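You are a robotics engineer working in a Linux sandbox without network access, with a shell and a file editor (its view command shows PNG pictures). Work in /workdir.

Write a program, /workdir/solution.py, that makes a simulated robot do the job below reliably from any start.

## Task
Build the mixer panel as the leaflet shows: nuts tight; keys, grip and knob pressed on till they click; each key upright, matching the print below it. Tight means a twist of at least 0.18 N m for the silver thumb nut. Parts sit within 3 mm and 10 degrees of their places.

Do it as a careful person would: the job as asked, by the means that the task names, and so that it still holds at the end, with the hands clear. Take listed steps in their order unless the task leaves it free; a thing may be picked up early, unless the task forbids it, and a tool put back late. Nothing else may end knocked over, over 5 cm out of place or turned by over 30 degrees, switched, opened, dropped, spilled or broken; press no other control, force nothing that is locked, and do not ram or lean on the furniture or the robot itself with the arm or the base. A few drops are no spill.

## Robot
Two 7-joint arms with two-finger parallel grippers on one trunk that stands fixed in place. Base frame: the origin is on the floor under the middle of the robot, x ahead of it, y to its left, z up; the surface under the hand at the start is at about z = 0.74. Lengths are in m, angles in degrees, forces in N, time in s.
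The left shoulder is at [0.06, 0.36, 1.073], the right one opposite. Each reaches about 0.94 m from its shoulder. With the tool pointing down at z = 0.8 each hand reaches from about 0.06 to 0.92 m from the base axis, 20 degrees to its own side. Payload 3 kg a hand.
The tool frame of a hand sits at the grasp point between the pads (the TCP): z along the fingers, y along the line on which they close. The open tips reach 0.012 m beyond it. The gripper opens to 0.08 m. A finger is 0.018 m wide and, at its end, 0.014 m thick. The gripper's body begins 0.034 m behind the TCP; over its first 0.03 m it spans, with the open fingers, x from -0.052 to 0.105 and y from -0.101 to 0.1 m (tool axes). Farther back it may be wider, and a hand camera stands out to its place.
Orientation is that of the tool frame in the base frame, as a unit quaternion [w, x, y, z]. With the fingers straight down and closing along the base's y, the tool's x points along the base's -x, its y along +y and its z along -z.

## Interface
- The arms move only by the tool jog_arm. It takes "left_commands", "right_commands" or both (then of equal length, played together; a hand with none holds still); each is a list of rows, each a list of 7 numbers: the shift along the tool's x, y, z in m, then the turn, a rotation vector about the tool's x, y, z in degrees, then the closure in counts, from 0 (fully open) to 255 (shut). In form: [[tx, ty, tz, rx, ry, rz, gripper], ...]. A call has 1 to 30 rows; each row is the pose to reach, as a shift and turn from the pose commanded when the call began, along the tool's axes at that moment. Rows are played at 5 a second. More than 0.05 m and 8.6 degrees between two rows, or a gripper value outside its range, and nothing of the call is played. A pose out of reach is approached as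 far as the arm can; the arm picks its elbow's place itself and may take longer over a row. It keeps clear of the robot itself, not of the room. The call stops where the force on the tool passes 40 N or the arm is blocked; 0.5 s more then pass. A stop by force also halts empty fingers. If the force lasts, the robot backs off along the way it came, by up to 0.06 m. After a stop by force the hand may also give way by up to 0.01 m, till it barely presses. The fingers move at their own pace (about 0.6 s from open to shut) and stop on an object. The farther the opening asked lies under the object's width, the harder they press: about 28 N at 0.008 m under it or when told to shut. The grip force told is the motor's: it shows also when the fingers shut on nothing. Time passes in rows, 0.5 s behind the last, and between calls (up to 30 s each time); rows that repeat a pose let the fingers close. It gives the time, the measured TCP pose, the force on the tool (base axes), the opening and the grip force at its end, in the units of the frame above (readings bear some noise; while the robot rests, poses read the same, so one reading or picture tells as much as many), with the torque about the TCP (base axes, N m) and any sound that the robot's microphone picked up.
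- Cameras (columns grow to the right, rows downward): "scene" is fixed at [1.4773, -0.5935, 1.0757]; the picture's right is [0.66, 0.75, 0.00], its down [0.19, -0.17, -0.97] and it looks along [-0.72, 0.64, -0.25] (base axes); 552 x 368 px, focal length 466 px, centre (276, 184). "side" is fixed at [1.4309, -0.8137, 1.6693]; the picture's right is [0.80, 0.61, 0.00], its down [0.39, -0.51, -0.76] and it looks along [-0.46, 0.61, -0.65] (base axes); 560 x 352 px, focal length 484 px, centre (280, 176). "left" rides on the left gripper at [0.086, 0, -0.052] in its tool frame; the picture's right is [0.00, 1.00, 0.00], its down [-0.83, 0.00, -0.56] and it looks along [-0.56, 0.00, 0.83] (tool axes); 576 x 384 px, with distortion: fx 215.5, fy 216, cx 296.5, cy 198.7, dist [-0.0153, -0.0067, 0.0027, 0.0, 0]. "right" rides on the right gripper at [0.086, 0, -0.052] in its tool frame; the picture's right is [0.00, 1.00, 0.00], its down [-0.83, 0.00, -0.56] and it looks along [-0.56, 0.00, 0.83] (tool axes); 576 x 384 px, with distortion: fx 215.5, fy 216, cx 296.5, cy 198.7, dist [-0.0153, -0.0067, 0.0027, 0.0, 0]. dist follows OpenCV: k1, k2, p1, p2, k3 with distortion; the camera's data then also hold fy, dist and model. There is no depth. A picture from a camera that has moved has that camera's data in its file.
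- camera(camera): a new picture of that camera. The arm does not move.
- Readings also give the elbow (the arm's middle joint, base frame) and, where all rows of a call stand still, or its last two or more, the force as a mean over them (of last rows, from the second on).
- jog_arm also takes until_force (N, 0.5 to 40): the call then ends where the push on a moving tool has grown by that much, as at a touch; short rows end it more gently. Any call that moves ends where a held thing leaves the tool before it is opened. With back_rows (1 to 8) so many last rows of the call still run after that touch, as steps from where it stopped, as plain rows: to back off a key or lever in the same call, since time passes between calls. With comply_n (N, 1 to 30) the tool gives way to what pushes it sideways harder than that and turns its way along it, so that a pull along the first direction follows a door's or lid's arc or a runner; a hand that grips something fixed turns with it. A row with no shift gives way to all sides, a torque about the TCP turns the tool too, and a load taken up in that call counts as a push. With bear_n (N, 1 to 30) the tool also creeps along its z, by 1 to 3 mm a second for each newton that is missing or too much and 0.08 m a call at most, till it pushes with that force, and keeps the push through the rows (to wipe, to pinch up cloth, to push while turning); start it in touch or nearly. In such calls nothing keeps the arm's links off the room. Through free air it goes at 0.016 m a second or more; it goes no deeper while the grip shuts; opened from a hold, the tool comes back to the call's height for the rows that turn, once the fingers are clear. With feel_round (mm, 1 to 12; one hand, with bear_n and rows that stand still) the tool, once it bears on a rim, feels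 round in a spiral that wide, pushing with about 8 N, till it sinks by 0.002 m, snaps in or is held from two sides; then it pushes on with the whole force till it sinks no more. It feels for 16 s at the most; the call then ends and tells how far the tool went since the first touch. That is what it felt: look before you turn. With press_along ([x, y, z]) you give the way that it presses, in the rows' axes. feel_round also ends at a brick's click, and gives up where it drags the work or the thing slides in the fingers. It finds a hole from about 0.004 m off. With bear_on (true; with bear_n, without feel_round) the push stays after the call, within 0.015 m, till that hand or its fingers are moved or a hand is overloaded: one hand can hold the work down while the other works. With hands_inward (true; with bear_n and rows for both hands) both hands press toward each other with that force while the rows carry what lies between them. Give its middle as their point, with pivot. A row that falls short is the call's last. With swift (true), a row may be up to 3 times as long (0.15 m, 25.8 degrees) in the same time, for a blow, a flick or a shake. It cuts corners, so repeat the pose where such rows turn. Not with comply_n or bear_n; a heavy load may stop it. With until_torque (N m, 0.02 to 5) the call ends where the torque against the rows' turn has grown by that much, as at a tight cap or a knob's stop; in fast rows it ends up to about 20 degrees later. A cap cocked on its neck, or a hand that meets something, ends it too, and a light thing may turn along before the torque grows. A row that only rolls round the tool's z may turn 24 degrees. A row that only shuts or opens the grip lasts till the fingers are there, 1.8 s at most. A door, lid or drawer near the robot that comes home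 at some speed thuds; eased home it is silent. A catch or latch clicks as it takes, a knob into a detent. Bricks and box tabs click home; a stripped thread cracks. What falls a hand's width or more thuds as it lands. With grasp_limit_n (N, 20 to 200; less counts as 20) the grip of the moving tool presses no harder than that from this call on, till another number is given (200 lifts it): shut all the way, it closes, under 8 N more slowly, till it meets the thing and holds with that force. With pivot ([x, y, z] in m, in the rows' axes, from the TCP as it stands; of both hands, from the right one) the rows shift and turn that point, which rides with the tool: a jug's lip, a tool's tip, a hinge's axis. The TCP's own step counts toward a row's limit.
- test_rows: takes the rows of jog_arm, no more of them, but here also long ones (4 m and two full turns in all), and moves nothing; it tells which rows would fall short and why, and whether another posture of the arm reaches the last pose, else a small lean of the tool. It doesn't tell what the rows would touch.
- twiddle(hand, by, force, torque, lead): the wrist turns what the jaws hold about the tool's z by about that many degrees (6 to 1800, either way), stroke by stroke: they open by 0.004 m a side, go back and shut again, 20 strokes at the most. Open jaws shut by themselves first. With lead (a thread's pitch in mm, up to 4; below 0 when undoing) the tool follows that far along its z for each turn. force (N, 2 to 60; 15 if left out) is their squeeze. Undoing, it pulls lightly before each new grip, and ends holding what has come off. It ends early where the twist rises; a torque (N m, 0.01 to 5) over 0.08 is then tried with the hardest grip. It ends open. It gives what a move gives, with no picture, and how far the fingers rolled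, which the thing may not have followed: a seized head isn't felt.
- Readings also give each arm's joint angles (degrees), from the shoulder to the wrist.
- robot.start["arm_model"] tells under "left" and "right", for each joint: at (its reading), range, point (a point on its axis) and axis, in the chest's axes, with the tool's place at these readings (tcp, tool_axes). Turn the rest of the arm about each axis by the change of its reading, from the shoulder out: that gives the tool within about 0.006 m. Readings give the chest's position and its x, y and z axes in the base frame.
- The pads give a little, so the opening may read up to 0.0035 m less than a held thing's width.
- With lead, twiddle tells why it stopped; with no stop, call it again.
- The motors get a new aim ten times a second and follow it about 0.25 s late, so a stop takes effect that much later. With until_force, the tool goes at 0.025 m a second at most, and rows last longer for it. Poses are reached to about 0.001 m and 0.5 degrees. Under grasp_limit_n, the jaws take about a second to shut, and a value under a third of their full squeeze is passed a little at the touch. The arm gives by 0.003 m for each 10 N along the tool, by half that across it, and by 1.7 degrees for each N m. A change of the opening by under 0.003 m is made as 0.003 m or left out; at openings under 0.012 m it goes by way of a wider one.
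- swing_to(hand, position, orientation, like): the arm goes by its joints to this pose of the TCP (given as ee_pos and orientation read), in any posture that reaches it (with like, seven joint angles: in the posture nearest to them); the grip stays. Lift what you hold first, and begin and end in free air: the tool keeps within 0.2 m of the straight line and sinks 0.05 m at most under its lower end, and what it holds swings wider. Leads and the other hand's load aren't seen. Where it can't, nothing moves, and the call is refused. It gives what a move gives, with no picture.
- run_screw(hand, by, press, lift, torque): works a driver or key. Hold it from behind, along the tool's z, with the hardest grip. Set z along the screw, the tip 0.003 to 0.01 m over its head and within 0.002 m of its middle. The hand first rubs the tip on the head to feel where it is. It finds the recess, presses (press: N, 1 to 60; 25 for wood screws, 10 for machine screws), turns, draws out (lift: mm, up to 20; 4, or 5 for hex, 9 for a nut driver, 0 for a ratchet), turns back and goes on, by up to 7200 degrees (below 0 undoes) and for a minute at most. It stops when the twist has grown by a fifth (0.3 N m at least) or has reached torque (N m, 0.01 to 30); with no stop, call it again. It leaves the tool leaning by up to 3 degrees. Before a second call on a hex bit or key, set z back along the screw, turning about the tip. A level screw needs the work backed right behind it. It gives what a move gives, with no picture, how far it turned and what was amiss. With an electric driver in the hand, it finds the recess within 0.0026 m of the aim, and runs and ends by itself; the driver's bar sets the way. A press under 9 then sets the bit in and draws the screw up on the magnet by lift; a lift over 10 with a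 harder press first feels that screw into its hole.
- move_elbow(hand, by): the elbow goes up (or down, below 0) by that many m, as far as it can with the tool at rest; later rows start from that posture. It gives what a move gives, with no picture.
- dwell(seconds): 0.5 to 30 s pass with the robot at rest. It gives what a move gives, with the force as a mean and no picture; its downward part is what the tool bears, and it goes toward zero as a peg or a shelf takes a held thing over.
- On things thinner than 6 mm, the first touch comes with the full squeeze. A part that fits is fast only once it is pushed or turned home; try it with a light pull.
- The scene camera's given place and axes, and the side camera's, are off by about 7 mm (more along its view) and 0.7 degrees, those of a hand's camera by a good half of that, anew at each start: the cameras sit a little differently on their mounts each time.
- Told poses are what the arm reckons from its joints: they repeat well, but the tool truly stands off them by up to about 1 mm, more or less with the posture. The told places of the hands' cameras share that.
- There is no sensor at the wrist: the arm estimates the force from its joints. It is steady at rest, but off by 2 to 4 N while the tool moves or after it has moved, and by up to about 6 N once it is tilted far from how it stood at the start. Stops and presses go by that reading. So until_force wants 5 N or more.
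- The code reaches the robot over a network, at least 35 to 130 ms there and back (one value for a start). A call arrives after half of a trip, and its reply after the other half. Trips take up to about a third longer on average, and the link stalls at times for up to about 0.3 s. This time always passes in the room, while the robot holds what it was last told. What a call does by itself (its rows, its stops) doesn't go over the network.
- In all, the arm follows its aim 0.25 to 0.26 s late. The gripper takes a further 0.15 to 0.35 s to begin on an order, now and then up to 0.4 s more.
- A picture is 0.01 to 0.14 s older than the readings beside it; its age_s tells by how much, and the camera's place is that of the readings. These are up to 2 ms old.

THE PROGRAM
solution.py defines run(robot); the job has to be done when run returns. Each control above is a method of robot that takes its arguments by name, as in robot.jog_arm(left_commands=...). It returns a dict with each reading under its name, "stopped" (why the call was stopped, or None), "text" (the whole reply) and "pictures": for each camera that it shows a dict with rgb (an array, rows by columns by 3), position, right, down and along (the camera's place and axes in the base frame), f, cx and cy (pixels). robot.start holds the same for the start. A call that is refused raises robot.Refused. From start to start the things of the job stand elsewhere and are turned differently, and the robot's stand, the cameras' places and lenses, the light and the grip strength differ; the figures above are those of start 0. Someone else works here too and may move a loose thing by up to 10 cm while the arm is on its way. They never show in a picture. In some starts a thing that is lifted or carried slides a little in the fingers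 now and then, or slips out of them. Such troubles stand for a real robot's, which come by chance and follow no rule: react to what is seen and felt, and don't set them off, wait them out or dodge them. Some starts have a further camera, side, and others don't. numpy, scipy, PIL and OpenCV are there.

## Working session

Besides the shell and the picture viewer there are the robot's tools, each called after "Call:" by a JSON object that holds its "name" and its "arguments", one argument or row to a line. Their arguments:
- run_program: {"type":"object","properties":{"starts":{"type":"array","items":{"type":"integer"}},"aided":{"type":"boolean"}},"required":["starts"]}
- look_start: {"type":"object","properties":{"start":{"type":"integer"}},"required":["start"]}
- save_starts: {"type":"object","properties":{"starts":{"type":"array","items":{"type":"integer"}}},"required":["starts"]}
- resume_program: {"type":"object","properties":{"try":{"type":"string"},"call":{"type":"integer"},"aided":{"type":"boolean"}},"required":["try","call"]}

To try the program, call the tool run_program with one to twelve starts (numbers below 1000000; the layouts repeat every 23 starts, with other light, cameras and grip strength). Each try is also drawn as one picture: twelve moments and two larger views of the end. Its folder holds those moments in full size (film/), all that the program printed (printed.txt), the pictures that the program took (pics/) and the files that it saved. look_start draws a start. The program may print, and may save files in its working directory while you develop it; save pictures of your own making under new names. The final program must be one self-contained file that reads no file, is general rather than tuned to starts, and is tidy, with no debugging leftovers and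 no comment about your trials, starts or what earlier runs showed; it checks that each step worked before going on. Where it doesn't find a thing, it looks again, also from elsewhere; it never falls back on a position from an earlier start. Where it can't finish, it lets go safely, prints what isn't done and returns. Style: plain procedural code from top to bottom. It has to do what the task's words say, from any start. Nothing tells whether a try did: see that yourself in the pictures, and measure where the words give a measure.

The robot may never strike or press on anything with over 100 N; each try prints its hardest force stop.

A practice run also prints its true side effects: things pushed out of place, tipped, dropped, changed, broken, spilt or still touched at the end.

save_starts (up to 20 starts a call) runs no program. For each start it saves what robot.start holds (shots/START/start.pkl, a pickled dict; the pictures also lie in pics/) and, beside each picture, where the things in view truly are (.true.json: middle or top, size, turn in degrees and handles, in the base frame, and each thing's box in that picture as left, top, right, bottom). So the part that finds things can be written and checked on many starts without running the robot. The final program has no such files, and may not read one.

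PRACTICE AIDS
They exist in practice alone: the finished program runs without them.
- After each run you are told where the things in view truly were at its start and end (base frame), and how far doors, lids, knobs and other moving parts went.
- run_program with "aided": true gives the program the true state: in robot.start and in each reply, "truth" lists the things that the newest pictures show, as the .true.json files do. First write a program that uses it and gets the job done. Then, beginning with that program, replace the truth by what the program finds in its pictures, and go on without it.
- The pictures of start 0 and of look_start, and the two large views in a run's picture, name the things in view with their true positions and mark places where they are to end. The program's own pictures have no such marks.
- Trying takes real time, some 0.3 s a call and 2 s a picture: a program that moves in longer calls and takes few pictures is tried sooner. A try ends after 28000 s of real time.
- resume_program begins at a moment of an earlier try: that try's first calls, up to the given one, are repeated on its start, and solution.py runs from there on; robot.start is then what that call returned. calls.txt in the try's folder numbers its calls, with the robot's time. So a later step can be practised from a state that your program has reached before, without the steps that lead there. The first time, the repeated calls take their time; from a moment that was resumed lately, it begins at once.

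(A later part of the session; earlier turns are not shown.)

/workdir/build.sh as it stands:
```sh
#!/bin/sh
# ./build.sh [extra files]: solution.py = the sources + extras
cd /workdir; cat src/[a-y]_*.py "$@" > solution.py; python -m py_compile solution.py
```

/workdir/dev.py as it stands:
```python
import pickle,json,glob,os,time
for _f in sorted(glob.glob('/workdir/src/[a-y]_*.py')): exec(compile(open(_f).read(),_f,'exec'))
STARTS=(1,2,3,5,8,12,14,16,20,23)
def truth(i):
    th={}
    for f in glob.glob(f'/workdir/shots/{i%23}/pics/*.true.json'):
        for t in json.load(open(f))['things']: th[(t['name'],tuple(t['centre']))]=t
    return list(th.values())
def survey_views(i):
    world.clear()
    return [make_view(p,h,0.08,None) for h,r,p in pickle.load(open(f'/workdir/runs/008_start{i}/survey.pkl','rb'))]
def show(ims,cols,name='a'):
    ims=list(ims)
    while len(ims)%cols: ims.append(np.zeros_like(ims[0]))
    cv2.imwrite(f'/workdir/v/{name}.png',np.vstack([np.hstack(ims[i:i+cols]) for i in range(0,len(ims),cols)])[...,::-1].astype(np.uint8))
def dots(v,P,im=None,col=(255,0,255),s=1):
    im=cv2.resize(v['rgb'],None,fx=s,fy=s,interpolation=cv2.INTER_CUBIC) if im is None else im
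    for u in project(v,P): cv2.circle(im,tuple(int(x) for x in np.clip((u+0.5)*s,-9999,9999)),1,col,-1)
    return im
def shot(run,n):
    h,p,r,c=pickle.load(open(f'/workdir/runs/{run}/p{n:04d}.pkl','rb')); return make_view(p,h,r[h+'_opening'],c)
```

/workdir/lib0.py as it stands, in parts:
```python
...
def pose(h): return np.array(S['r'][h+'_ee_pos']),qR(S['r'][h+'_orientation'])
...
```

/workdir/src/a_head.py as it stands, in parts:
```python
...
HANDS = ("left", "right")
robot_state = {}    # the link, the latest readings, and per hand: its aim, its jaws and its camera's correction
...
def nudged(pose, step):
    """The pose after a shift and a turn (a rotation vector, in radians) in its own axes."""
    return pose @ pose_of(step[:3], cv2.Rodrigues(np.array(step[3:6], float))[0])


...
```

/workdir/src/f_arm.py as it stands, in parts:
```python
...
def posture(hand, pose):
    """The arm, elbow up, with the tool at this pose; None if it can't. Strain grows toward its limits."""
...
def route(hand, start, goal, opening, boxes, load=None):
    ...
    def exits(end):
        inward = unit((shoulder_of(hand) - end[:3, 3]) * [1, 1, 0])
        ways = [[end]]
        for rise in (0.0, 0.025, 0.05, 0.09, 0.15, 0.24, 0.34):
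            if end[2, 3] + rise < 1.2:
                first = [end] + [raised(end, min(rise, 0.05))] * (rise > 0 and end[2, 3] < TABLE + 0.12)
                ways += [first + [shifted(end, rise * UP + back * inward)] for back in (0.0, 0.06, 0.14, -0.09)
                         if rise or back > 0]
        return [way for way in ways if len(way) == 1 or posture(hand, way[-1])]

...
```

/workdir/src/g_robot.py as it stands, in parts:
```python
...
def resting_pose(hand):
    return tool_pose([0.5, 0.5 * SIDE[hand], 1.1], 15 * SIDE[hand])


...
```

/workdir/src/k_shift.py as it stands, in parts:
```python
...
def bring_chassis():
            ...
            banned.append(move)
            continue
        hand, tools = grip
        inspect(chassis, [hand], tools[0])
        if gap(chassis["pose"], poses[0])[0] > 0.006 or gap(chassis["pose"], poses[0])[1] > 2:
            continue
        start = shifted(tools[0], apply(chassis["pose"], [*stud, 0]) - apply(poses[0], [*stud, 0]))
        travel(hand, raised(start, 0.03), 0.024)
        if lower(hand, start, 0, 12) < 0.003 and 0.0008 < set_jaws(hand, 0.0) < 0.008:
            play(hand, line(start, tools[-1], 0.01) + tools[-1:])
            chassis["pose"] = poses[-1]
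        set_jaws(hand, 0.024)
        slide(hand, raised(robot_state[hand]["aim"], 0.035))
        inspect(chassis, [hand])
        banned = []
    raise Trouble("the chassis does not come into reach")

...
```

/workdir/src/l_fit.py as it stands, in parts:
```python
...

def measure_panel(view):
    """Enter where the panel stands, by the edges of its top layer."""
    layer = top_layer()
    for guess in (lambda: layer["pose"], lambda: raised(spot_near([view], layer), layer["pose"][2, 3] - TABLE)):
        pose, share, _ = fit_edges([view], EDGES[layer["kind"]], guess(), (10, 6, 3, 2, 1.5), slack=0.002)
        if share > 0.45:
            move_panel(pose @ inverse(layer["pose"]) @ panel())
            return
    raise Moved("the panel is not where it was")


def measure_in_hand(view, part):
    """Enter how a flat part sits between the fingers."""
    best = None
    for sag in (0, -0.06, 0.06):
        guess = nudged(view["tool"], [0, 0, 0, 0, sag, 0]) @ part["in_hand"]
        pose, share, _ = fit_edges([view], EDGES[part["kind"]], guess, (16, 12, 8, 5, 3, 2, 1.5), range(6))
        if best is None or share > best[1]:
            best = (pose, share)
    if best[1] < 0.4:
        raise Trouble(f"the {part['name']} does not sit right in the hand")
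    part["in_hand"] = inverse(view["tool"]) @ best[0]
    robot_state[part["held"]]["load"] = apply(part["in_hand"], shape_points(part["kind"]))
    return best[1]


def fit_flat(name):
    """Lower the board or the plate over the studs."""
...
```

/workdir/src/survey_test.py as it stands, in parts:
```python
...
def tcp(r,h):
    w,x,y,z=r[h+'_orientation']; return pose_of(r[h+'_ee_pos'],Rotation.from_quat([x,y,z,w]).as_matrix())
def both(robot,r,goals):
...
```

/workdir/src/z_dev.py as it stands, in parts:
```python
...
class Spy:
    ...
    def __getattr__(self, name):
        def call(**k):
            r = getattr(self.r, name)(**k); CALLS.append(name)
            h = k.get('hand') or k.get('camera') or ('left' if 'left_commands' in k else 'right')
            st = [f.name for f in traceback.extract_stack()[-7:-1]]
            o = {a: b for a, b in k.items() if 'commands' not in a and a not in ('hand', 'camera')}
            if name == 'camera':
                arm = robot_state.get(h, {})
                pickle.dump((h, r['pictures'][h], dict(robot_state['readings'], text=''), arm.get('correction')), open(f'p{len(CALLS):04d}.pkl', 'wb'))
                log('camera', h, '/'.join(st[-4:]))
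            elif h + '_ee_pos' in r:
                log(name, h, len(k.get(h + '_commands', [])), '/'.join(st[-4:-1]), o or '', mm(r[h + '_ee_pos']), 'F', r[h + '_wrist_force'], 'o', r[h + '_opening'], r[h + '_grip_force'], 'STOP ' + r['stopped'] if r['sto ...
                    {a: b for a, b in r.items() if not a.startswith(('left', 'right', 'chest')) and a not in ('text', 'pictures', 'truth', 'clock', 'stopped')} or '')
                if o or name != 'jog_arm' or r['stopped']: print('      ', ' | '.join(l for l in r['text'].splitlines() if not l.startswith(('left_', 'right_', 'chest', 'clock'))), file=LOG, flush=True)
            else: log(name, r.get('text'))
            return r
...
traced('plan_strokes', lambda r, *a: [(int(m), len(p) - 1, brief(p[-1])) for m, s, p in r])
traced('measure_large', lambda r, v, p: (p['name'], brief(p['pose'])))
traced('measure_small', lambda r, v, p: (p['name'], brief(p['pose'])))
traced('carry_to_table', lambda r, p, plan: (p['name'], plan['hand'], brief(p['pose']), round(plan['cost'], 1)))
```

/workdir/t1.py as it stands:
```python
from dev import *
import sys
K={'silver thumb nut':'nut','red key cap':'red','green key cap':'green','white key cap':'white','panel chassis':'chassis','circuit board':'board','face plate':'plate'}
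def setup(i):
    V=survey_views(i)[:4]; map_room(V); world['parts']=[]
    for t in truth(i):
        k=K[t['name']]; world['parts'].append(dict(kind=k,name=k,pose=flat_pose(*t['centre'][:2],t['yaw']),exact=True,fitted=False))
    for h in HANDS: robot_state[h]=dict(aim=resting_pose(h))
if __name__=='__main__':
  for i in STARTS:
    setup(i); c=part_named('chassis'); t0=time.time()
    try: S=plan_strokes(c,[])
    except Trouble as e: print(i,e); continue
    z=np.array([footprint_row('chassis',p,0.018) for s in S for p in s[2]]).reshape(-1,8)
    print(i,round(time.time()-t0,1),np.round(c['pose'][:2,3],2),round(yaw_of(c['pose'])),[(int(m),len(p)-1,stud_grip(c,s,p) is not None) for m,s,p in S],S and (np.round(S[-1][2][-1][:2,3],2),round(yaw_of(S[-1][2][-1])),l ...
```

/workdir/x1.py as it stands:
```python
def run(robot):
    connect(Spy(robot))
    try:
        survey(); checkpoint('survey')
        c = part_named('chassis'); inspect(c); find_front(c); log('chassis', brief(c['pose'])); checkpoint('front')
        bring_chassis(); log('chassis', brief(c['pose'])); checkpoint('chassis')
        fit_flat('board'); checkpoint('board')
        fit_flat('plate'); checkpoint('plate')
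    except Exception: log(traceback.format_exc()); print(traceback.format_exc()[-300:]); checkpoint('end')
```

```bash
cd /workdir && cat src/c_large.py src/e_room.py
```

```text
# ---------------------------------------------------------------- the large parts: shapes

STUDS = [(x, y) for x in (-0.128, 0.128) for y in (-0.058, 0.058)]
KEY_PLACES = {**{f"red {n + 1}": (-0.09 + 0.032 * n, 0.004) for n in range(4)},
              **{f"green {n + 1}": (-0.09 + 0.032 * n, -0.036) for n in range(4)},
              "yellow": (0.09, -0.036), "white": (0.09, 0.004)}
KNOB_PLACE, FADER_PLACE, DISPLAY_PLACE = (0.072, 0.05), (0.048, -0.014), (-0.022, 0.05)
HALF_SIZE = {"chassis": (0.145, 0.075), "board": (0.138, 0.068), "plate": (0.145, 0.075)}
CHIPS = [(-0.07, 0.042, 0.0094, 0.0094), (-0.03, 0.046, 0.0104, 0.0044), (0.01, 0.04, 0.0064, 0.0064)]
WALL_TOP, LINER_TOP, STUD_TOP = 0.024, 0.0085, 0.041

# Boxes that make up each part: x, y, half length, half width, top.
BLOCKS = {
    "chassis": [(0, 0, 0.1, 0.045, LINER_TOP)] + [(0, s * 0.073, 0.145, 0.002, WALL_TOP) for s in (-1, 1)]
    + [(s * 0.143, 0, 0.002, 0.075, WALL_TOP) for s in (-1, 1)] + [(*at, 0.004, 0.004, STUD_TOP) for at in STUDS],
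    "board": [(0, 0, 0.138, 0.068, 0.003), (*FADER_PLACE, 0.012, 0.028, 0.026), (*FADER_PLACE, 0.006, 0.006, 0.046),
              (*KNOB_PLACE, 0.007, 0.007, 0.025)] + [(*at, 0.007, 0.007, 0.019) for at in KEY_PLACES.values()],
    "plate": [(0, 0, 0.145, 0.075, 0.003), (*DISPLAY_PLACE, 0.029, 0.012, 0.025)]}


def outline(x, y, half_x, half_y, z, step=0.005):
    """Points along a rectangle, each with the edge's direction; the inside lies to the left of it."""
    ends = np.array([[x - half_x, y - half_y, z], [x + half_x, y - half_y, z],
                     [x + half_x, y + half_y, z], [x - half_x, y + half_y, z]])
    sides = []
    for start, end in zip(ends, np.roll(ends, -1, 0)):
        count = max(2, int(np.linalg.norm(end - start) / step))
        shares = np.arange(1, count + 1)[:, None] / (count + 1)
        sides.append(np.c_[start + shares * (end - start), np.tile(unit(end - start), (count, 1))])
    return np.vstack(sides)


def circle(x, y, radius, z, count=8):
    angles = np.arange(count) * 2 * np.pi / count
    cos, sin, zero = np.cos(angles), np.sin(angles), np.zeros(count)
    return np.c_[x + radius * cos, y + radius * sin, zero + z, -sin, cos, zero]


def edges(lines, colour):
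    """Edge points, with the mix of red, green and blue that is greater inside than outside."""
    lines = np.vstack(lines)
    return np.c_[lines, np.tile(colour, (len(lines), 1))]


EDGES = {
    "chassis": np.vstack([edges([outline(0, 0, 0.1, 0.045, LINER_TOP)], (1, 0, 0))]),
    "board": np.vstack([edges([outline(0, 0, 0.138, 0.068, 0.0016)], (0, 1, -1)),
                        edges([circle(*at, 0.0037, 0.0016) for at in STUDS], (0, -1, 1)),
                        edges([outline(*chip, 0.0029, 0.004) for chip in CHIPS], (0, -1, 0))]),
    "plate": np.vstack([edges([outline(0, 0, 0.145, 0.075, 0.002)], (1, 0, 0)),
                        edges([circle(*at, 0.0035, 0.002) for at in STUDS] + [circle(*KNOB_PLACE, 0.0112, 0.002, 16)]
                              + [outline(*at, 0.01, 0.01, 0.002) for at in KEY_PLACES.values()]
                              + [outline(*FADER_PLACE, 0.0133, 0.0293, 0.002)], (-1, 0, 0))])}


# ---------------------------------------------------------------- the map of the table

CELL = 0.005
MAP_X, MAP_Y = np.meshgrid(np.arange(0.05, 1.3, CELL), np.arange(-1.1, 1.1, CELL), indexing="ij")
COLOURS = ("table", "green", "pale", "dark", "red", "tan")


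def colour_masks(view):
    """Per pixel, which of COLOURS it has."""
    red, green, light = np.moveaxis(view["tint"], -1, 0)
    neutral = (red > 0.15) & (red < 0.62) & (np.abs(green - 0.45 * red) < 0.11)
    return np.stack([(np.abs(red) < 0.13) & (np.abs(green) < 0.1) & (light > -0.9), green - 0.5 * red > 0.18,
                     neutral & (light > 0.14), neutral & (light <= 0.14), red - 1.5 * green > 0.45,
                     (red > 0.62) & (green > 0.33 * red) & (green < 0.8 * red)], -1).astype(np.float32)


def colour_map(views, z=TABLE):
    """Per colour, its share at each cell of the level z; which cells were seen, and which were seen bare."""
    points = np.stack([MAP_X, MAP_Y, np.full_like(MAP_X, z)], -1)
    total, weights, bare = 0, 0, 0
    for view in views:
        pixels = project(view, points)
        offsets = points - view["camera"][:3, 3]
        weight = lookup(view["free"], pixels) * (offsets @ view["camera"][:3, 2] > 0.05) / (offsets ** 2).sum(-1) ** 2
        masks = colour_masks(view)
        layers = np.dstack([lookup(masks[..., :3], pixels), lookup(masks[..., 3:], pixels)])
        total, weights = total + layers * weight[..., None], weights + weight
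        bare = np.maximum(bare, layers[..., 0] * (weight > 0.1))
    shares = (total / (weights[..., None] + 1e-6)).astype(np.float32)
    return dict(zip(COLOURS, np.moveaxis(shares, -1, 0)), seen=weights > 0.1, bare=bare.astype(np.float32))


def within(x, y, block, margin=0.0):
    return (np.abs(x - block[0]) < block[2] + margin) & (np.abs(y - block[1]) < block[3] + margin)


def pattern(name, x, y):
    """What a part looks like from above: pairs of a colour and its weight at each local x, y."""
    body = within(x, y, (0, 0, *HALF_SIZE[name]))
    around = within(x, y, (0, 0, *HALF_SIZE[name]), 0.02) & ~body
    switches = np.any([within(x, y, (*at, 0.009, 0.009)) for at in KEY_PLACES.values()], 0) \
        | within(x, y, (*FADER_PLACE, 0.013, 0.029)) | within(x, y, (*KNOB_PLACE, 0.009, 0.009))
    if name == "chassis":
        liner = within(x, y, BLOCKS[name][0])
        return [("pale", 1.0 * liner - 1.0 * (body & ~liner)), ("dark", 1.0 * (body & ~liner) - 0.5 * liner - around),
                ("table", 0.5 * around)]
    if name == "board":
        return [("green", 1.0 * body - 2.0 * switches - around)]
    openings = switches | within(x, y, BLOCKS[name][1])
    return [("pale", 1.0 * body - 2.0 * openings - around), ("table", 0.5 * around)]


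def best_match(shares, pattern_at, radius, allowed, yaws=range(0, 360, 4), z=TABLE):
    """The pose on the map that suits a pattern best, and its score: 1 for a perfect match."""
    steps = np.arange(-round(radius / CELL), round(radius / CELL) + 1) * CELL
    x, y = np.meshgrid(steps, steps, indexing="ij")
    best = (None, -1.0)
    for yaw in yaws:
        cos, sin = heading(yaw)[:2]
        layers = pattern_at(cos * x + sin * y, cos * y - sin * x)
        score = sum(cv2.filter2D(shares[colour], -1, weight.astype(np.float32), borderType=cv2.BORDER_CONSTANT)
                    for colour, weight in layers) / sum(weight.clip(0).sum() for _, weight in layers)
        cell = np.unravel_index(np.argmax(np.where(allowed, score, -1)), score.shape)
        if score[cell] > best[1]:
            best = (flat_pose(MAP_X[cell], MAP_Y[cell], yaw, z), float(score[cell]))
    return best


def spot_large(name, shares, allowed):
    return best_match(shares, lambda x, y: pattern(name, x, y), 0.19, allowed)


# ---------------------------------------------------------------- the table and what else stands on it

LEAFLET_HALF, LEAFLET_TOP, LEAFLET_LEAN, BOX_TOP = (0.095, 0.21), 0.265, 0.15, 0.09


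def spot_table(shares):
    """The cells of the table's top."""
    labels, count = ndimage.label(ndimage.binary_opening(shares["bare"] > 0.6, iterations=2))
    if not count:
        raise Trouble("the table is not in sight")
    cells = np.argwhere(labels == 1 + np.argmax(np.bincount(labels.ravel())[1:]))
    top = np.zeros(MAP_X.shape, np.uint8)
    box = cv2.boxPoints(cv2.minAreaRect(cells[:, ::-1].astype(np.float32)))
    return cv2.fillConvexPoly(top, box.round().astype(np.int32), 1) > 0


def spot_leaflet(shares, table):
    """The pose of the leaflet's stand, with x toward the table's middle; None where there is none."""
    def footprint(x, y):
        body = within(x, y, (0, 0, *LEAFLET_HALF))
        return [("pale", 0.5 * body), ("bare", 2.0 * within(x, y, (0, 0, *LEAFLET_HALF), 0.015) - 4.0 * body)]
    pose, score = best_match(shares, footprint, 0.26, table, range(-90, 90, 2))
    if score < 0.4:
        return None
    middle = [MAP_X[table].mean(), MAP_Y[table].mean(), TABLE]
    return pose if apply(inverse(pose), middle)[0] > 0 else pose @ flat_pose(0, 0, 180, 0)


def spot_boxes(shares, table):
    """The corners of the bin's and the carton's footprints."""
    boxes = []
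    for colour in ("red", "tan"):
        covered = ndimage.binary_closing(shares[colour] > 0.3, iterations=6) & (shares["bare"] < 0.3) & table
        labels, count = ndimage.label(ndimage.binary_opening(covered, iterations=4))
        for cells in (labels == n + 1 for n in range(count)):
            if cells.sum() * CELL ** 2 > 0.006:
                boxes.append(cv2.boxPoints(cv2.minAreaRect(np.c_[MAP_X[cells], MAP_Y[cells]].astype(np.float32))))
    return boxes


# ---------------------------------------------------------------- the large parts: exact poses

def find_edges(view, pose, model, reach):
    """For each edge point of a model: the pixel of the edge nearby, the way across it, and whether it shows."""
    pixels = project(view, apply(pose, model[:, :3]))
    along = unit(project(view, apply(pose, model[:, :3] + 1e-4 * model[:, 3:6])) - pixels)
    across = np.c_[along[:, 1], -along[:, 0]]
    steps = np.arange(-reach - 1.5, reach + 1.6, 0.5)
    profile = sum(lookup(view["smooth"], (pixels + side * along)[:, None] + steps[:, None] * across[:, None])
                  for side in (-0.8, 0, 0.8)) / 3
    profile = np.einsum("nsc,nc->ns", profile, model[:, 6:])
    rise, steps = profile[:, 2:] - profile[:, :-2], steps[1:-1]
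    peaks = (rise[:, 1:-1] >= rise[:, :-2]) & (rise[:, 1:-1] >= rise[:, 2:])
    merit = rise[:, 1:-1] * peaks * np.exp(-0.5 * (steps[1:-1] / reach) ** 2)
    rows, best = np.arange(len(model)), np.argmax(merit, 1) + 1
    before, peak, after = (rise[rows, best + k] for k in (-1, 0, 1))
    offset = steps[best] + 0.25 * np.clip((before - after) / np.minimum(before - 2 * peak + after, -1e-6), -2, 2)
    in_sight = np.all([lookup(view["free"], pixels + k * across) > 0.99 for k in (-3, 0, 3)], 0)
    return pixels + offset[:, None] * across, across, in_sight & (merit.max(1) > 0) & (peak > 3), in_sight


def fit_edges(views, model, pose, reaches=(8, 5, 3, 2, 1.5), freedom=(0, 1, 5), slack=0.01):
    """The pose that lays a model on the edges in the pictures, the share of edges met, and the pose's certainty."""
    freedom = list(freedom)
    prior = np.diag(np.array([1, 1, 1, 0.02, 0.02, 0.02])[freedom] / slack ** 2)
    for reach in reaches:
        found = [find_edges(view, pose, model, reach) for view in views]

        def misses(at):
            return np.concatenate([((project(view, apply(at, model[shown, :3])) - pixels[shown]) * across[shown]).sum(1)
                                   for view, (pixels, across, shown, _) in zip(views, found)])
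        for _ in range(3):
            miss = misses(pose)
            slopes = np.stack([(misses(nudged(pose, 1e-5 * np.eye(6)[k])) - miss) / 1e-5 for k in freedom], 1)
            weights = 1 / (1 + (miss / (reach / 5)) ** 2)
            certainty = slopes.T @ (slopes * weights[:, None]) + prior
            step = np.zeros(6)
            step[freedom] = -np.linalg.solve(certainty, slopes.T @ (weights * miss))
            pose = nudged(pose, step)
    in_sight = sum(entry[3].sum() for entry in found)
    return pose, (np.abs(misses(pose)) < 0.7).sum() / max(in_sight, 0.25 * len(model)), certainty


def difference(first, second):
    """The step that nudges the first pose into the second."""
    step = inverse(first) @ second
    return np.r_[step[:3, 3], cv2.Rodrigues(step[:3, :3])[0].ravel()]


def solve_mount(views, name, pose):
    """A camera's true place in its told one, from several pictures of a part that lies flat on the table."""
    sightings = []
    for view in views:
        seen, share, certainty = fit_edges([view], EDGES[name], pose, (10, 8, 5, 3, 2, 1.5), range(6))
        if share > 0.5:
            relative = inverse(view["camera"]) @ seen
            lever = np.stack([difference(relative, nudged(np.eye(4), 1e-6 * k) @ relative) / 1e-6 for k in np.eye(6)], 1)
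            spread = 0.09 * np.linalg.inv(certainty) + lever @ np.diag([0.0003 ** 2] * 3 + [0.001 ** 2] * 3) @ lever.T
            sightings.append((view["told"], relative, np.linalg.cholesky(np.linalg.inv(spread)).T))
    if len(sightings) < 4:
        return None

    def misses(values):
        part = nudged(pose, values[6:])
        return np.concatenate([weight @ difference(nudged(told, values[:6]) @ relative, part)
                               for told, relative, weight in sightings]
                              + [values[:3] / 0.006, values[3:6] / 0.015, values[8:11] / [0.0004, 0.002, 0.002]])
    return least_squares(misses, np.zeros(12), loss="soft_l1", x_scale=0.001).x[:6]


# ---------------------------------------------------------------- what stands in the room

def box_row(pose, block, margin):
    """An upright box: x, y, cosine and sine of its yaw, half length, half width, top, and the margin to keep."""
    along = heading(yaw_of(pose))
    return [*apply(pose, [*block[:2], 0])[:2], along[0], along[1], block[2], block[3], pose[2, 3] + block[4], margin]


def bounds_row(points, top, margin):
    (x, y), (length, width), yaw = cv2.minAreaRect(np.asarray(points, np.float32)[:, :2] * 1000)
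    return [x / 1000, y / 1000, *heading(yaw)[:2], length / 2000, width / 2000, top, margin]


def fixture_rows():
    rows = [bounds_row(footprint, TABLE + BOX_TOP, 0.003) for footprint in world.get("boxes", [])]
    if world.get("leaflet") is not None:
        depth, width = LEAFLET_HALF
        for share in np.linspace(0, 1, 12, endpoint=False):
            front, back = depth - LEAFLET_LEAN * share, -depth + (2 * depth - LEAFLET_LEAN - 0.01) * share
            rows.append(box_row(world["leaflet"], ((front + back) / 2, 0, (front - back) / 2, width,
                                                   LEAFLET_TOP * (share + 1 / 12)), 0.004))
    return rows


def part_rows(part):
    if part["kind"] in BLOCKS:
        return [box_row(part["pose"], block, 0.001) for block in BLOCKS[part["kind"]]]
    if part["exact"]:
        points = apply(part["pose"], np.vstack(PIECES[part["kind"]]))
        return [bounds_row(points, points[:, 2].max(), 0.001)]
    half = 0.022 if part["kind"] == "grip" else 0.013
    return [box_row(flat_pose(*middle_of(part["kind"], part["pose"])[:2], 0), (0, 0, half, half, 0.02), 0.003)]


def obstacles(*ignored):
    """The boxes that stand for the fixtures and for all parts but these and those in a hand."""
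    rows = fixture_rows()
    for part in world.get("parts", []):
        if not part.get("held") and not any(part is other for other in ignored):
            rows += part_rows(part)
    return np.array(rows).reshape(-1, 8)


def distances(points, boxes):
    """From each point to each box, less that box's margin."""
    x, y = points[:, :1] - boxes[:, 0], points[:, 1:2] - boxes[:, 1]
    beyond = np.stack([np.abs(x * boxes[:, 2] + y * boxes[:, 3]) - boxes[:, 4],
                       np.abs(y * boxes[:, 2] - x * boxes[:, 3]) - boxes[:, 5], points[:, 2:3] - boxes[:, 6]])
    return np.sqrt((beyond.clip(0) ** 2).sum(0)) + beyond.max(0).clip(None, 0) - boxes[:, 7]


def least_distance(points, boxes, radii=0.0):
    """The least distance between balls and boxes, 0.05 at the most."""
    middle = (points.min(0) + points.max(0)) / 2
    reach = np.linalg.norm(points - middle, axis=1).max() + np.max(radii) + 0.05
    boxes = boxes[(distances(middle[None], boxes)[0] < reach) & (boxes[:, 6] > (points[:, 2] - radii).min() - 0.05)]
    return min(0.05, float((distances(points, boxes).min(1) - radii).min())) if len(boxes) else 0.05


def cell_values(cells, points):
    """Values of a map at these places."""
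    rows = np.clip(((points[..., 0] - MAP_X[0, 0]) / CELL).round().astype(int), 0, cells.shape[0] - 1)
    columns = np.clip(((points[..., 1] - MAP_Y[0, 0]) / CELL).round().astype(int), 0, cells.shape[1] - 1)
    return cells[rows, columns]


def hidden_by(view, boxes, grow=2):
    """The pixels that these boxes cover."""
    mask = np.zeros(view["rgb"].shape[:2], bool)
    for x, y, cos, sin, half_x, half_y, top, _ in boxes:
        frame = flat_pose(x, y, np.degrees(np.arctan2(sin, cos)), 0)
        mask |= silhouette(view, apply(frame, corners((-half_x, -half_y, TABLE), (half_x, half_y, top))), grow)
    return mask


def patches(view, kind, allowed):
    """Patches of a kind's colour and about its size: for each its place, its size against the kind's, its brightness."""
    mask = cv2.morphologyEx((likeness(view, kind) > 0.5).astype(np.uint8), cv2.MORPH_CLOSE, np.ones((3, 3)))
    count, labels, stats, centres = cv2.connectedComponentsWithStats(mask * allowed)
    found = []
    for label in np.flatnonzero((stats[:, 4] > 12) & (stats[:, 4] < 6000) & (np.arange(count) > 0)):
        place = on_plane(view, centres[label], TABLE + 0.012)[0]
        if np.linalg.norm(place - view["camera"][:3, 3]) > 0.75 or cell_values(world["inland"], place) < 0.01:
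            continue
        usual = cv2.contourArea(cv2.convexHull(project(view, apply(resting(kind, *place[:2], 0), np.vstack(PIECES[kind])))
                                               .astype(np.float32)))
        inside = labels == label
        size = stats[label, 4] / (usual + 1)
        cut_off = (mask > 0) & ~inside & ndimage.binary_dilation(inside, np.ones((3, 3)))
        if 0.22 < size < 2.6 and cut_off.sum() < 0.9 * np.sqrt(stats[label, 4]):
            found.append((place, size, float(view["tint"][inside, 2].mean())))
    return found


def spot_small(views, boxes):
    """The small parts outside these boxes, as pairs of a kind and a place, the surest first.

    The white key passes for a nut until it is seen from close by.
    """
    allowed = [(view["free"] > 0) & ~hidden_by(view, boxes, 1) for view in views]
    found = []
    for kind in ("red", "green", "yellow", "knob", "grip", "nut"):
        groups = []
        for view, mask in zip(views, allowed):
            for place, size, light in patches(view, kind, mask):
                if light < -0.35 if kind == "grip" else light > 0.05 or kind != "nut":
                    weight = min(size, 1.0) ** 2 / np.linalg.norm(place - view["camera"][:3, 3]) ** 2
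                    group = next((g for g in groups if np.linalg.norm(g[0] / g[1] - place) < 0.022), None)
                    if group is None:
                        groups.append([weight * place, weight])
                    else:
                        group[:] = group[0] + weight * place, group[1] + weight
            if kind not in ("grip", "nut"):
                mask &= ~ndimage.binary_dilation(likeness(view, kind) > 0.7, iterations=2)
        for total, weight in sorted(groups, key=lambda g: -g[1]):
            if all(np.linalg.norm(total / weight - place) > 0.018 for _, place in found):
                found.append((kind, total / weight))
    return found
```

```bash
cd /workdir && cat src/d_small.py
```

```text
# ---------------------------------------------------------------- the small parts

COUNTS = {"nut": 4, "red": 4, "green": 4, "yellow": 1, "white": 1, "knob": 1, "grip": 1}
KEYS = ("red", "green", "yellow", "white")
KEY_HALF, KEY_TOP = 0.009, 0.016
NUT_RADIUS, NUT_TOP = 0.013, 0.017
KNOB_RADIUS, KNOB_TOP = 0.01, 0.02
BAR_HALF, BAR_RADIUS, BAR_HEIGHT = 0.022, 0.008, 0.02


def barrel(radius, low, high):
    return np.vstack([circle(0, 0, radius, z, 20)[:, :3] for z in (low, high)])


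# The convex pieces of each kind, standing as on the panel.
PIECES = {**{kind: [corners((-KEY_HALF, -KEY_HALF, 0), (KEY_HALF, KEY_HALF, KEY_TOP))] for kind in KEYS},
          "nut": [barrel(NUT_RADIUS, 0.006, NUT_TOP), barrel(0.007, 0, 0.006)],
          "knob": [barrel(KNOB_RADIUS, 0, KNOB_TOP)],
          "grip": [barrel(BAR_RADIUS, -BAR_HALF, BAR_HALF)[:, [2, 0, 1]] + [0, 0, BAR_HEIGHT],
                   corners((-0.009, -0.0075, 0), (0.009, 0.0075, BAR_HEIGHT))]}
# A nut's flanks mirror the table, so only its top stands out.
OUTLINES = {**PIECES, "nut": [circle(0, 0, NUT_RADIUS, NUT_TOP, 20)[:, :3]]}


def likeness(view, kind):
    """Per pixel, from 0 to 1, how much it looks like a part of this kind."""
    red, green, light = np.moveaxis(view["tint"], -1, 0)

    def ramp(values, low, high):
        return np.clip((values - low) / (high - low), 0, 1)
    neutral = ramp(red, 0.08, 0.26) * ramp(red, 0.85, 0.7) * ramp(np.abs(green - 0.45 * red), 0.16, 0.1)
    if kind == "red":
        return ramp(red - 1.5 * green, 0.25, 0.75)
    if kind == "green":
        return ramp(green - 0.5 * red, 0.1, 0.36) * ramp(red, 0.95, 0.75)
    if kind == "yellow":
        return ramp(red, 0.55, 1.05) * ramp(green - 0.45 * red, 0.0, 0.15)
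    if kind == "knob":
        return ramp(-red, 0.1, 0.4)
    if kind == "grip":
        return np.maximum(neutral * ramp(light, 0.25, 0.1), ramp(light, -0.85, -1.15) * ramp(red, -0.3, -0.15))
    return neutral * ramp(light, -0.55, -0.25)


def drawn(view, pieces, pose, pixels, grow=0.0):
    """How far these pixels lie in the picture of a body, from 0 to 1."""
    depth = np.full(len(pixels), -np.inf)
    for piece in pieces:
        hull = cv2.convexHull(project(view, apply(pose, piece)).astype(np.float32), returnPoints=False)[:, 0]
        ends = project(view, apply(pose, piece[hull]))
        inward = unit(np.roll(ends, -1, 0) - ends) @ [[0, 1], [-1, 0]]
        depth = np.maximum(depth, (pixels @ inward.T - (ends * inward).sum(1)).min(1))
    return np.clip(0.5 + (depth + grow) / 2.5, 0, 1)


def filled(alike, near, convex):
    """The likeness of the largest patch nearby alone, with its legend or hole filled in."""
    labels, count = ndimage.label(cv2.morphologyEx((near & (alike > 0.5)).astype(np.uint8), cv2.MORPH_CLOSE, np.ones((3, 3))))
    if not count:
        return alike
    patch = (labels == 1 + np.argmax(np.bincount(labels.ravel())[1:])).astype(np.uint8)
    if convex:
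        cv2.fillConvexPoly(patch, cv2.convexHull(cv2.findNonZero(patch)), 1)
    return np.maximum(alike * cv2.dilate(patch, np.ones((5, 5))), cv2.erode(patch, np.ones((3, 3))))


def fit_outline(view, kind, pose, steps, alike=None):
    """Move a part by a mix of these steps till it covers its picture. Gives the pose and the overlap, 0 to 1."""
    alike = likeness(view, kind) if alike is None else alike
    middle = pose_of(apply(pose, np.vstack(OUTLINES[kind]).mean(0)))

    def moved(shares):
        return nudged(middle, shares @ steps) @ inverse(middle) @ pose
    shares = np.zeros(len(steps))
    for margin in (8, 4):
        near = np.any([silhouette(view, apply(moved(shares), piece), margin) for piece in OUTLINES[kind]], 0)
        rows, columns = np.nonzero(near & (view["free"] > 0))
        if len(rows) < 30:
            return pose, 0.0
        pixels, seen = np.c_[columns, rows].astype(float), filled(alike, near, len(OUTLINES[kind]) == 1)[rows, columns]
        fit = least_squares(lambda v: np.r_[drawn(view, OUTLINES[kind], moved(v[1:]), pixels, v[0]) - seen, 2 * v[0], 0.3 * v[1:]],
                            np.r_[0, shares], x_scale=0.3, max_nfev=25, xtol=1e-3, ftol=1e-4)
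        shares = fit.x[1:]
    model = drawn(view, OUTLINES[kind], moved(shares), pixels, fit.x[0])
    return moved(shares), float(np.minimum(model, seen).sum() / (np.maximum(model, seen).sum() + 1e-6))


ON_TABLE = np.array([[0.005, 0, 0, 0, 0, 0], [0, 0.005, 0, 0, 0, 0], [0, 0, 0, 0, 0, 0.5]])


def resting(kind, x, y, yaw, roll=0.0):
    """A part on the table with its middle over x, y; roll lays it over about its own x."""
    points = np.vstack(PIECES[kind]) @ turn("x", roll).T
    middle = (points.min(0) + points.max(0)) / 2
    return flat_pose(x, y, yaw) @ pose_of([-middle[0], -middle[1], -points[:, 2].min()], turn("x", roll))


def middle_of(kind, pose):
    points = np.vstack(PIECES[kind])
    return apply(pose, (points.min(0) + points.max(0)) / 2)


def fit_on_table(view, kind, place):
    """The pose of a part that lies about there, and its overlap."""
    alike = likeness(view, kind)
    if kind == "grip":
        guesses = [resting(kind, *place[:2], yaw, roll) for roll in (90, 0) for yaw in range(0, 180 + 2 * roll, 45)]
    else:
        guesses = [resting(kind, *place[:2], yaw) for yaw in ((0, 30, 60) if kind in KEYS else (0,))]
    return max((fit_outline(view, kind, guess, ON_TABLE, alike) for guess in guesses), key=lambda fit: fit[1])


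# The strokes of the legends, in mm on the key's top; a word counts as one faint stroke.
UNDERLINE = [(-4, -6.4), (4, -6.4)]
DIGITS = {"1": [(-2.7, 4.3), (0.3, 6), (0.3, -3.6), (-2.8, -3.6), (3.2, -3.6)],
          "2": [(-2.8, 3.8), (-2, 5.5), (0, 6), (2, 5.5), (2.6, 3.6), (1.5, 1.5), (-1.8, -1.3), (-2.9, -3.6), (3.2, -3.6)],
          "3": [(-2.8, 4), (-1.8, 5.7), (0, 6), (2, 5.4), (2.4, 3.6), (1.4, 1.9), (-0.8, 1.3), (1.6, 0.8), (2.7, -1.2),
                (2, -3.2), (0, -3.8), (-2, -3.3), (-3, -1.8)],
          "4": [(1.6, -4), (1.6, 6), (1, 6), (-3.6, -1.4), (3.7, -1.4)]}
WORD = [(-5, 1.3), (5, 1.3)]


def sketch(*strokes):
    """A blurred picture, 15 mm square, of strokes given with their widths and strengths."""
    canvas = np.zeros((150, 150), np.float32)
    for points, width, strength in strokes:
        cv2.polylines(canvas, [(np.array(points) * [10, -10] + 75).astype(np.int32)], False, strength, int(width * 10))
    return cv2.GaussianBlur(cv2.resize(canvas, (30, 30), interpolation=cv2.INTER_AREA), (0, 0), 1.0)


LEGENDS = {**{kind: {f"{kind} {digit}": sketch((UNDERLINE, 1.3, 1), (stroke, 1.7, 1)) for digit, stroke in DIGITS.items()}
              for kind in ("red", "green")},
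           **{kind: {kind: sketch((UNDERLINE, 1.3, 1), (WORD, 4.2, 0.4))} for kind in ("yellow", "white")},
           "nut": {"nut": sketch(([(0, 0), (0, 0)], 6, 1))}}


def read_top(view, kind, pose):
    """What the top of a key or nut shows: its name, its pose with the legend upright, and how well that matches."""
    steps = np.arange(-16.5, 17) * 0.0005
    x, y = np.meshgrid(steps, -steps)
    points = np.stack([x, y, np.full_like(x, NUT_TOP if kind == "nut" else KEY_TOP)], -1)
    readings = []
    for quarter in range(4):
        turned = pose @ flat_pose(0, 0, 90 * quarter, 0)
        top = lookup(view["smooth"], project(view, apply(turned, points)))
        ink = top[..., 2] if kind in ("red", "green") else -top[..., 0]
        readings += [(name, turned, float(cv2.matchTemplate(np.ascontiguousarray(ink), legend, cv2.TM_CCOEFF_NORMED).max()))
                     for name, legend in LEGENDS[kind].items()]
    return max(readings, key=lambda entry: entry[2])
```

```bash
cd /workdir && sed -i 's/\[raised(end, min(rise, 0.05))\] \* (rise > 0 and end\[2, 3\] < TABLE + 0.12)/[raised(end, min(rise, 0.05))] * bool(rise and end[2, 3] < TABLE + 0.12)/' src/f_arm.py && cat > mock.py <<'EOF'
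# kinematic mock: no vision, parts are where the world says
import dev
from dev import *
from t1 import setup
import sys, traceback
G=dev.__dict__
class Mock:
    Refused=RuntimeError
    def __init__(s): s.calls=0; s.t=0; s.pose={h:resting_pose(h) for h in HANDS}; s.open={h:.08 for h in HANDS}
    def reply(s):
        r=dict(stopped=None,clock=s.t,text='')
        for h in HANDS:
            x,y,z,w=Rotation.from_matrix(s.pose[h][:3,:3]).as_quat(); a=posture(h,s.pose[h])
            r.update({h+'_ee_pos':s.pose[h][:3,3],h+'_orientation':[w,x,y,z],h+'_opening':s.open[h],h+'_elbow':a['elbow'] if a else np.zeros(3),h+'_wrist_force':[0,0,0],h+'_grip_force':0})
        return r
    def jog_arm(s,**k):
        h='left' if 'left_commands' in k else 'right'; rows=np.array(k[h+'_commands']); s.calls+=1; s.t+=.2*len(rows)+.6
        d=np.diff(np.vstack([np.zeros(6),rows[:,:6]]),axis=0)
        assert np.linalg.norm(d[:,:3],axis=1).max()<=.05,'row too long'
        s.pose[h]=nudged(robot_state[h]['aim'],np.r_[rows[-1,:3],np.radians(rows[-1,3:6])])
        want=.08*(1-rows[-1,6]/255); st=[f.name for f in traceback.extract_stack()]
        s.open[h]=want
        if 'set_jaws' in st and 'let_go' not in st and want<.05: s.open[h]=want+.0105 if want>0 else (.003 if 'bring_chassis' in st else want)
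        if robot_state[h]['load'] is not None and 'let_go' not in st: s.open[h]=want+.0105
        return s.reply()
def mock(i):
    setup(i); m=Mock(); V=survey_views(i)[0] if 0 else None
    robot_state.update(robot=m,readings=m.reply())
    for h in HANDS: robot_state[h].update(jaws=.08,load=None,correction=None,mounts=[],view=VIEW)
    return m
VIEW=survey_views(1)[0]
G['look']=lambda hand: VIEW
for n in ('measure_small','measure_large','measure_panel'): G[n]=lambda *a: None
G['measure_in_hand']=lambda *a: 1
G['fit_edges']=lambda v,m,p,*a,**k:(p,1,None)
G['log']=lambda *a: None; G['mm']=G['brief']=lambda *a:''
if __name__=='__main__':
  for i in map(int,sys.argv[1:]):
    m=mock(i)
    for name,f in (('chassis',bring_chassis),('board',lambda:fit_flat('board')),('plate',lambda:fit_flat('plate'))):
        t0=time.time()
        try: f(); print(i,name,m.calls,round(m.t),round(time.time()-t0,1),flush=True)
        except Exception as e: print(i,name,traceback.format_exc()[-900:],flush=True); break
EOF
(timeout 500 python mock.py 1 2 3 5 8 > m1.txt 2>&1 &  timeout 500 python mock.py 12 14 16 20 23 > m2.txt 2>&1; wait); cat m1.txt m2.txt
```

```text
1 chassis 56 122 6.3
1 board 69 151 1.2
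1 plate 82 183 1.9
2 chassis 54 122 5.9
2 board 73 166 2.2
2 plate 92 214 2.2
3 chassis 79 175 9.6
3 board 97 218 2.0
3 plate 110 250 1.6
5 chassis 64 134 5.8
5 board 83 176 2.0
5 plate 102 223 2.0
8 chassis 0 0 0.1
8 board 12 30 1.5
8 plate 25 66 1.7
12 chassis 44 91 4.7
12 board Traceback (most recent call last):
  File "/workdir/mock.py", line 42, in <module>
    try: f(); print(i,name,m.calls,round(m.t),round(time.time()-t0,1),flush=True)
         ~^^
  File "/workdir/mock.py", line 40, in <lambda>
    for name,f in (('chassis',bring_chassis),('board',lambda:fit_flat('board')),('plate',lambda:fit_flat('plate'))):
                                                             ~~~~~~~~^^^^^^^^^
  File "/workdir/src/l_fit.py", line 57, in fit_flat
    plan = plan_flat(part, seat(0, 0, height))
  File "/workdir/src/k_shift.py", line 356, in plan_flat
    drag_closer(part, hand)
    ~~~~~~~~~~~^^^^^^^^^^^^
  File "/workdir/src/k_shift.py", line 313, in drag_closer
    raise Trouble(f"the {part['name']} can't be drawn closer")
dev.Trouble: the board can't be drawn closer

14 chassis 0 0 0.0
14 board 12 32 1.6
14 plate 25 65 1.8
16 chassis 70 146 12.2
16 board Traceback (most recent call last):
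  File "/workdir/mock.py", line 42, in <module>
    try: f(); print(i,name,m.calls,round(m.t),round(time.time()-t0,1),flush=True)
         ~^^
  File "/workdir/mock.py", line 40, in <lambda>
    for name,f in (('chassis',bring_chassis),('board',lambda:fit_flat('board')),('plate',lambda:fit_flat('plate'))):
                                                             ~~~~~~~~^^^^^^^^^
  File "/workdir/src/l_fit.py", line 57, in fit_flat
    plan = plan_flat(part, seat(0, 0, height))
  File "/workdir/src/k_shift.py", line 356, in plan_flat
    drag_closer(part, hand)
    ~~~~~~~~~~~^^^^^^^^^^^^
  File "/workdir/src/k_shift.py", line 313, in drag_closer
    raise Trouble(f"the {part['name']} can't be drawn closer")
dev.Trouble: the board can't be drawn closer

20 chassis Traceback (most recent call last):
  File "/workdir/mock.py", line 42, in <module>
    try: f(); print(i,name,m.calls,round(m.t),round(time.time()-t0,1),flush=True)
         ~^^
  File "/workdir/src/k_shift.py", line 213, in bring_chassis
    clear_out(zone, np.vstack([[footprint_row("chassis", pose, 0.025) for stroke in strokes for pose in stroke[2]],
    ~~~~~~~~~^^^^^^^^^^^^^^^^^^^^^^^^^^^^^^^^^^^^^^^^^^^^^^^^^^^^^^^^^^^^^^^^^^^^^^^^^^^^^^^^^^^^^^^^^^^^^^^^^^^^^^
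                               corridors()]))
                               ^^^^^^^^^^^^^^
  File "/workdir/src/k_shift.py", line 70, in clear_out
    raise Trouble("a small part can't be moved out of the way")
dev.Trouble: a small part can't be moved out of the way

23 chassis                     ^^^^^^^^^^^^^^
  File "/workdir/src/k_shift.py", line 66, in clear_out
    if set_aside(part, np.vstack([zone, reserved]), lambda spots: np.linalg.norm(spots - place, axis=1)
       ~~~~~~~~~^^^^^^^^^^^^^^^^^^^^^^^^^^^^^^^^^^^^^^^^^^^^^^^^^^^^^^^^^^^^^^^^^^^^^^^^^^^^^^^^^^^^^^^
                 + 3 * (np.min([stretch(hand, spots) for hand in HANDS], 0) - 0.72).clip(0)):
                 ^^^^^^^^^^^^^^^^^^^^^^^^^^^^^^^^^^^^^^^^^^^^^^^^^^^^^^^^^^^^^^^^^^^^^^^^^^^
  File "/workdir/src/k_shift.py", line 53, in set_aside
    carry_to_table(part, plan)
    ~~~~~~~~~~~~~~^^^^^^^^^^^^
  File "/workdir/src/j_carry.py", line 126, in carry_to_table
    travel(hand, raised(tool, 0.025))
    ~~~~~~^^^^^^^^^^^^^^^^^^^^^^^^^^^
  File "/workdir/src/g_robot.py", line 100, in travel
    raise Trouble(f"the {hand} hand finds no clear way")
dev.Trouble: the right hand finds no clear way
```

```bash
cd /workdir && ./build.sh src/z_dev.py x1.py
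```

```text
(no output)
```

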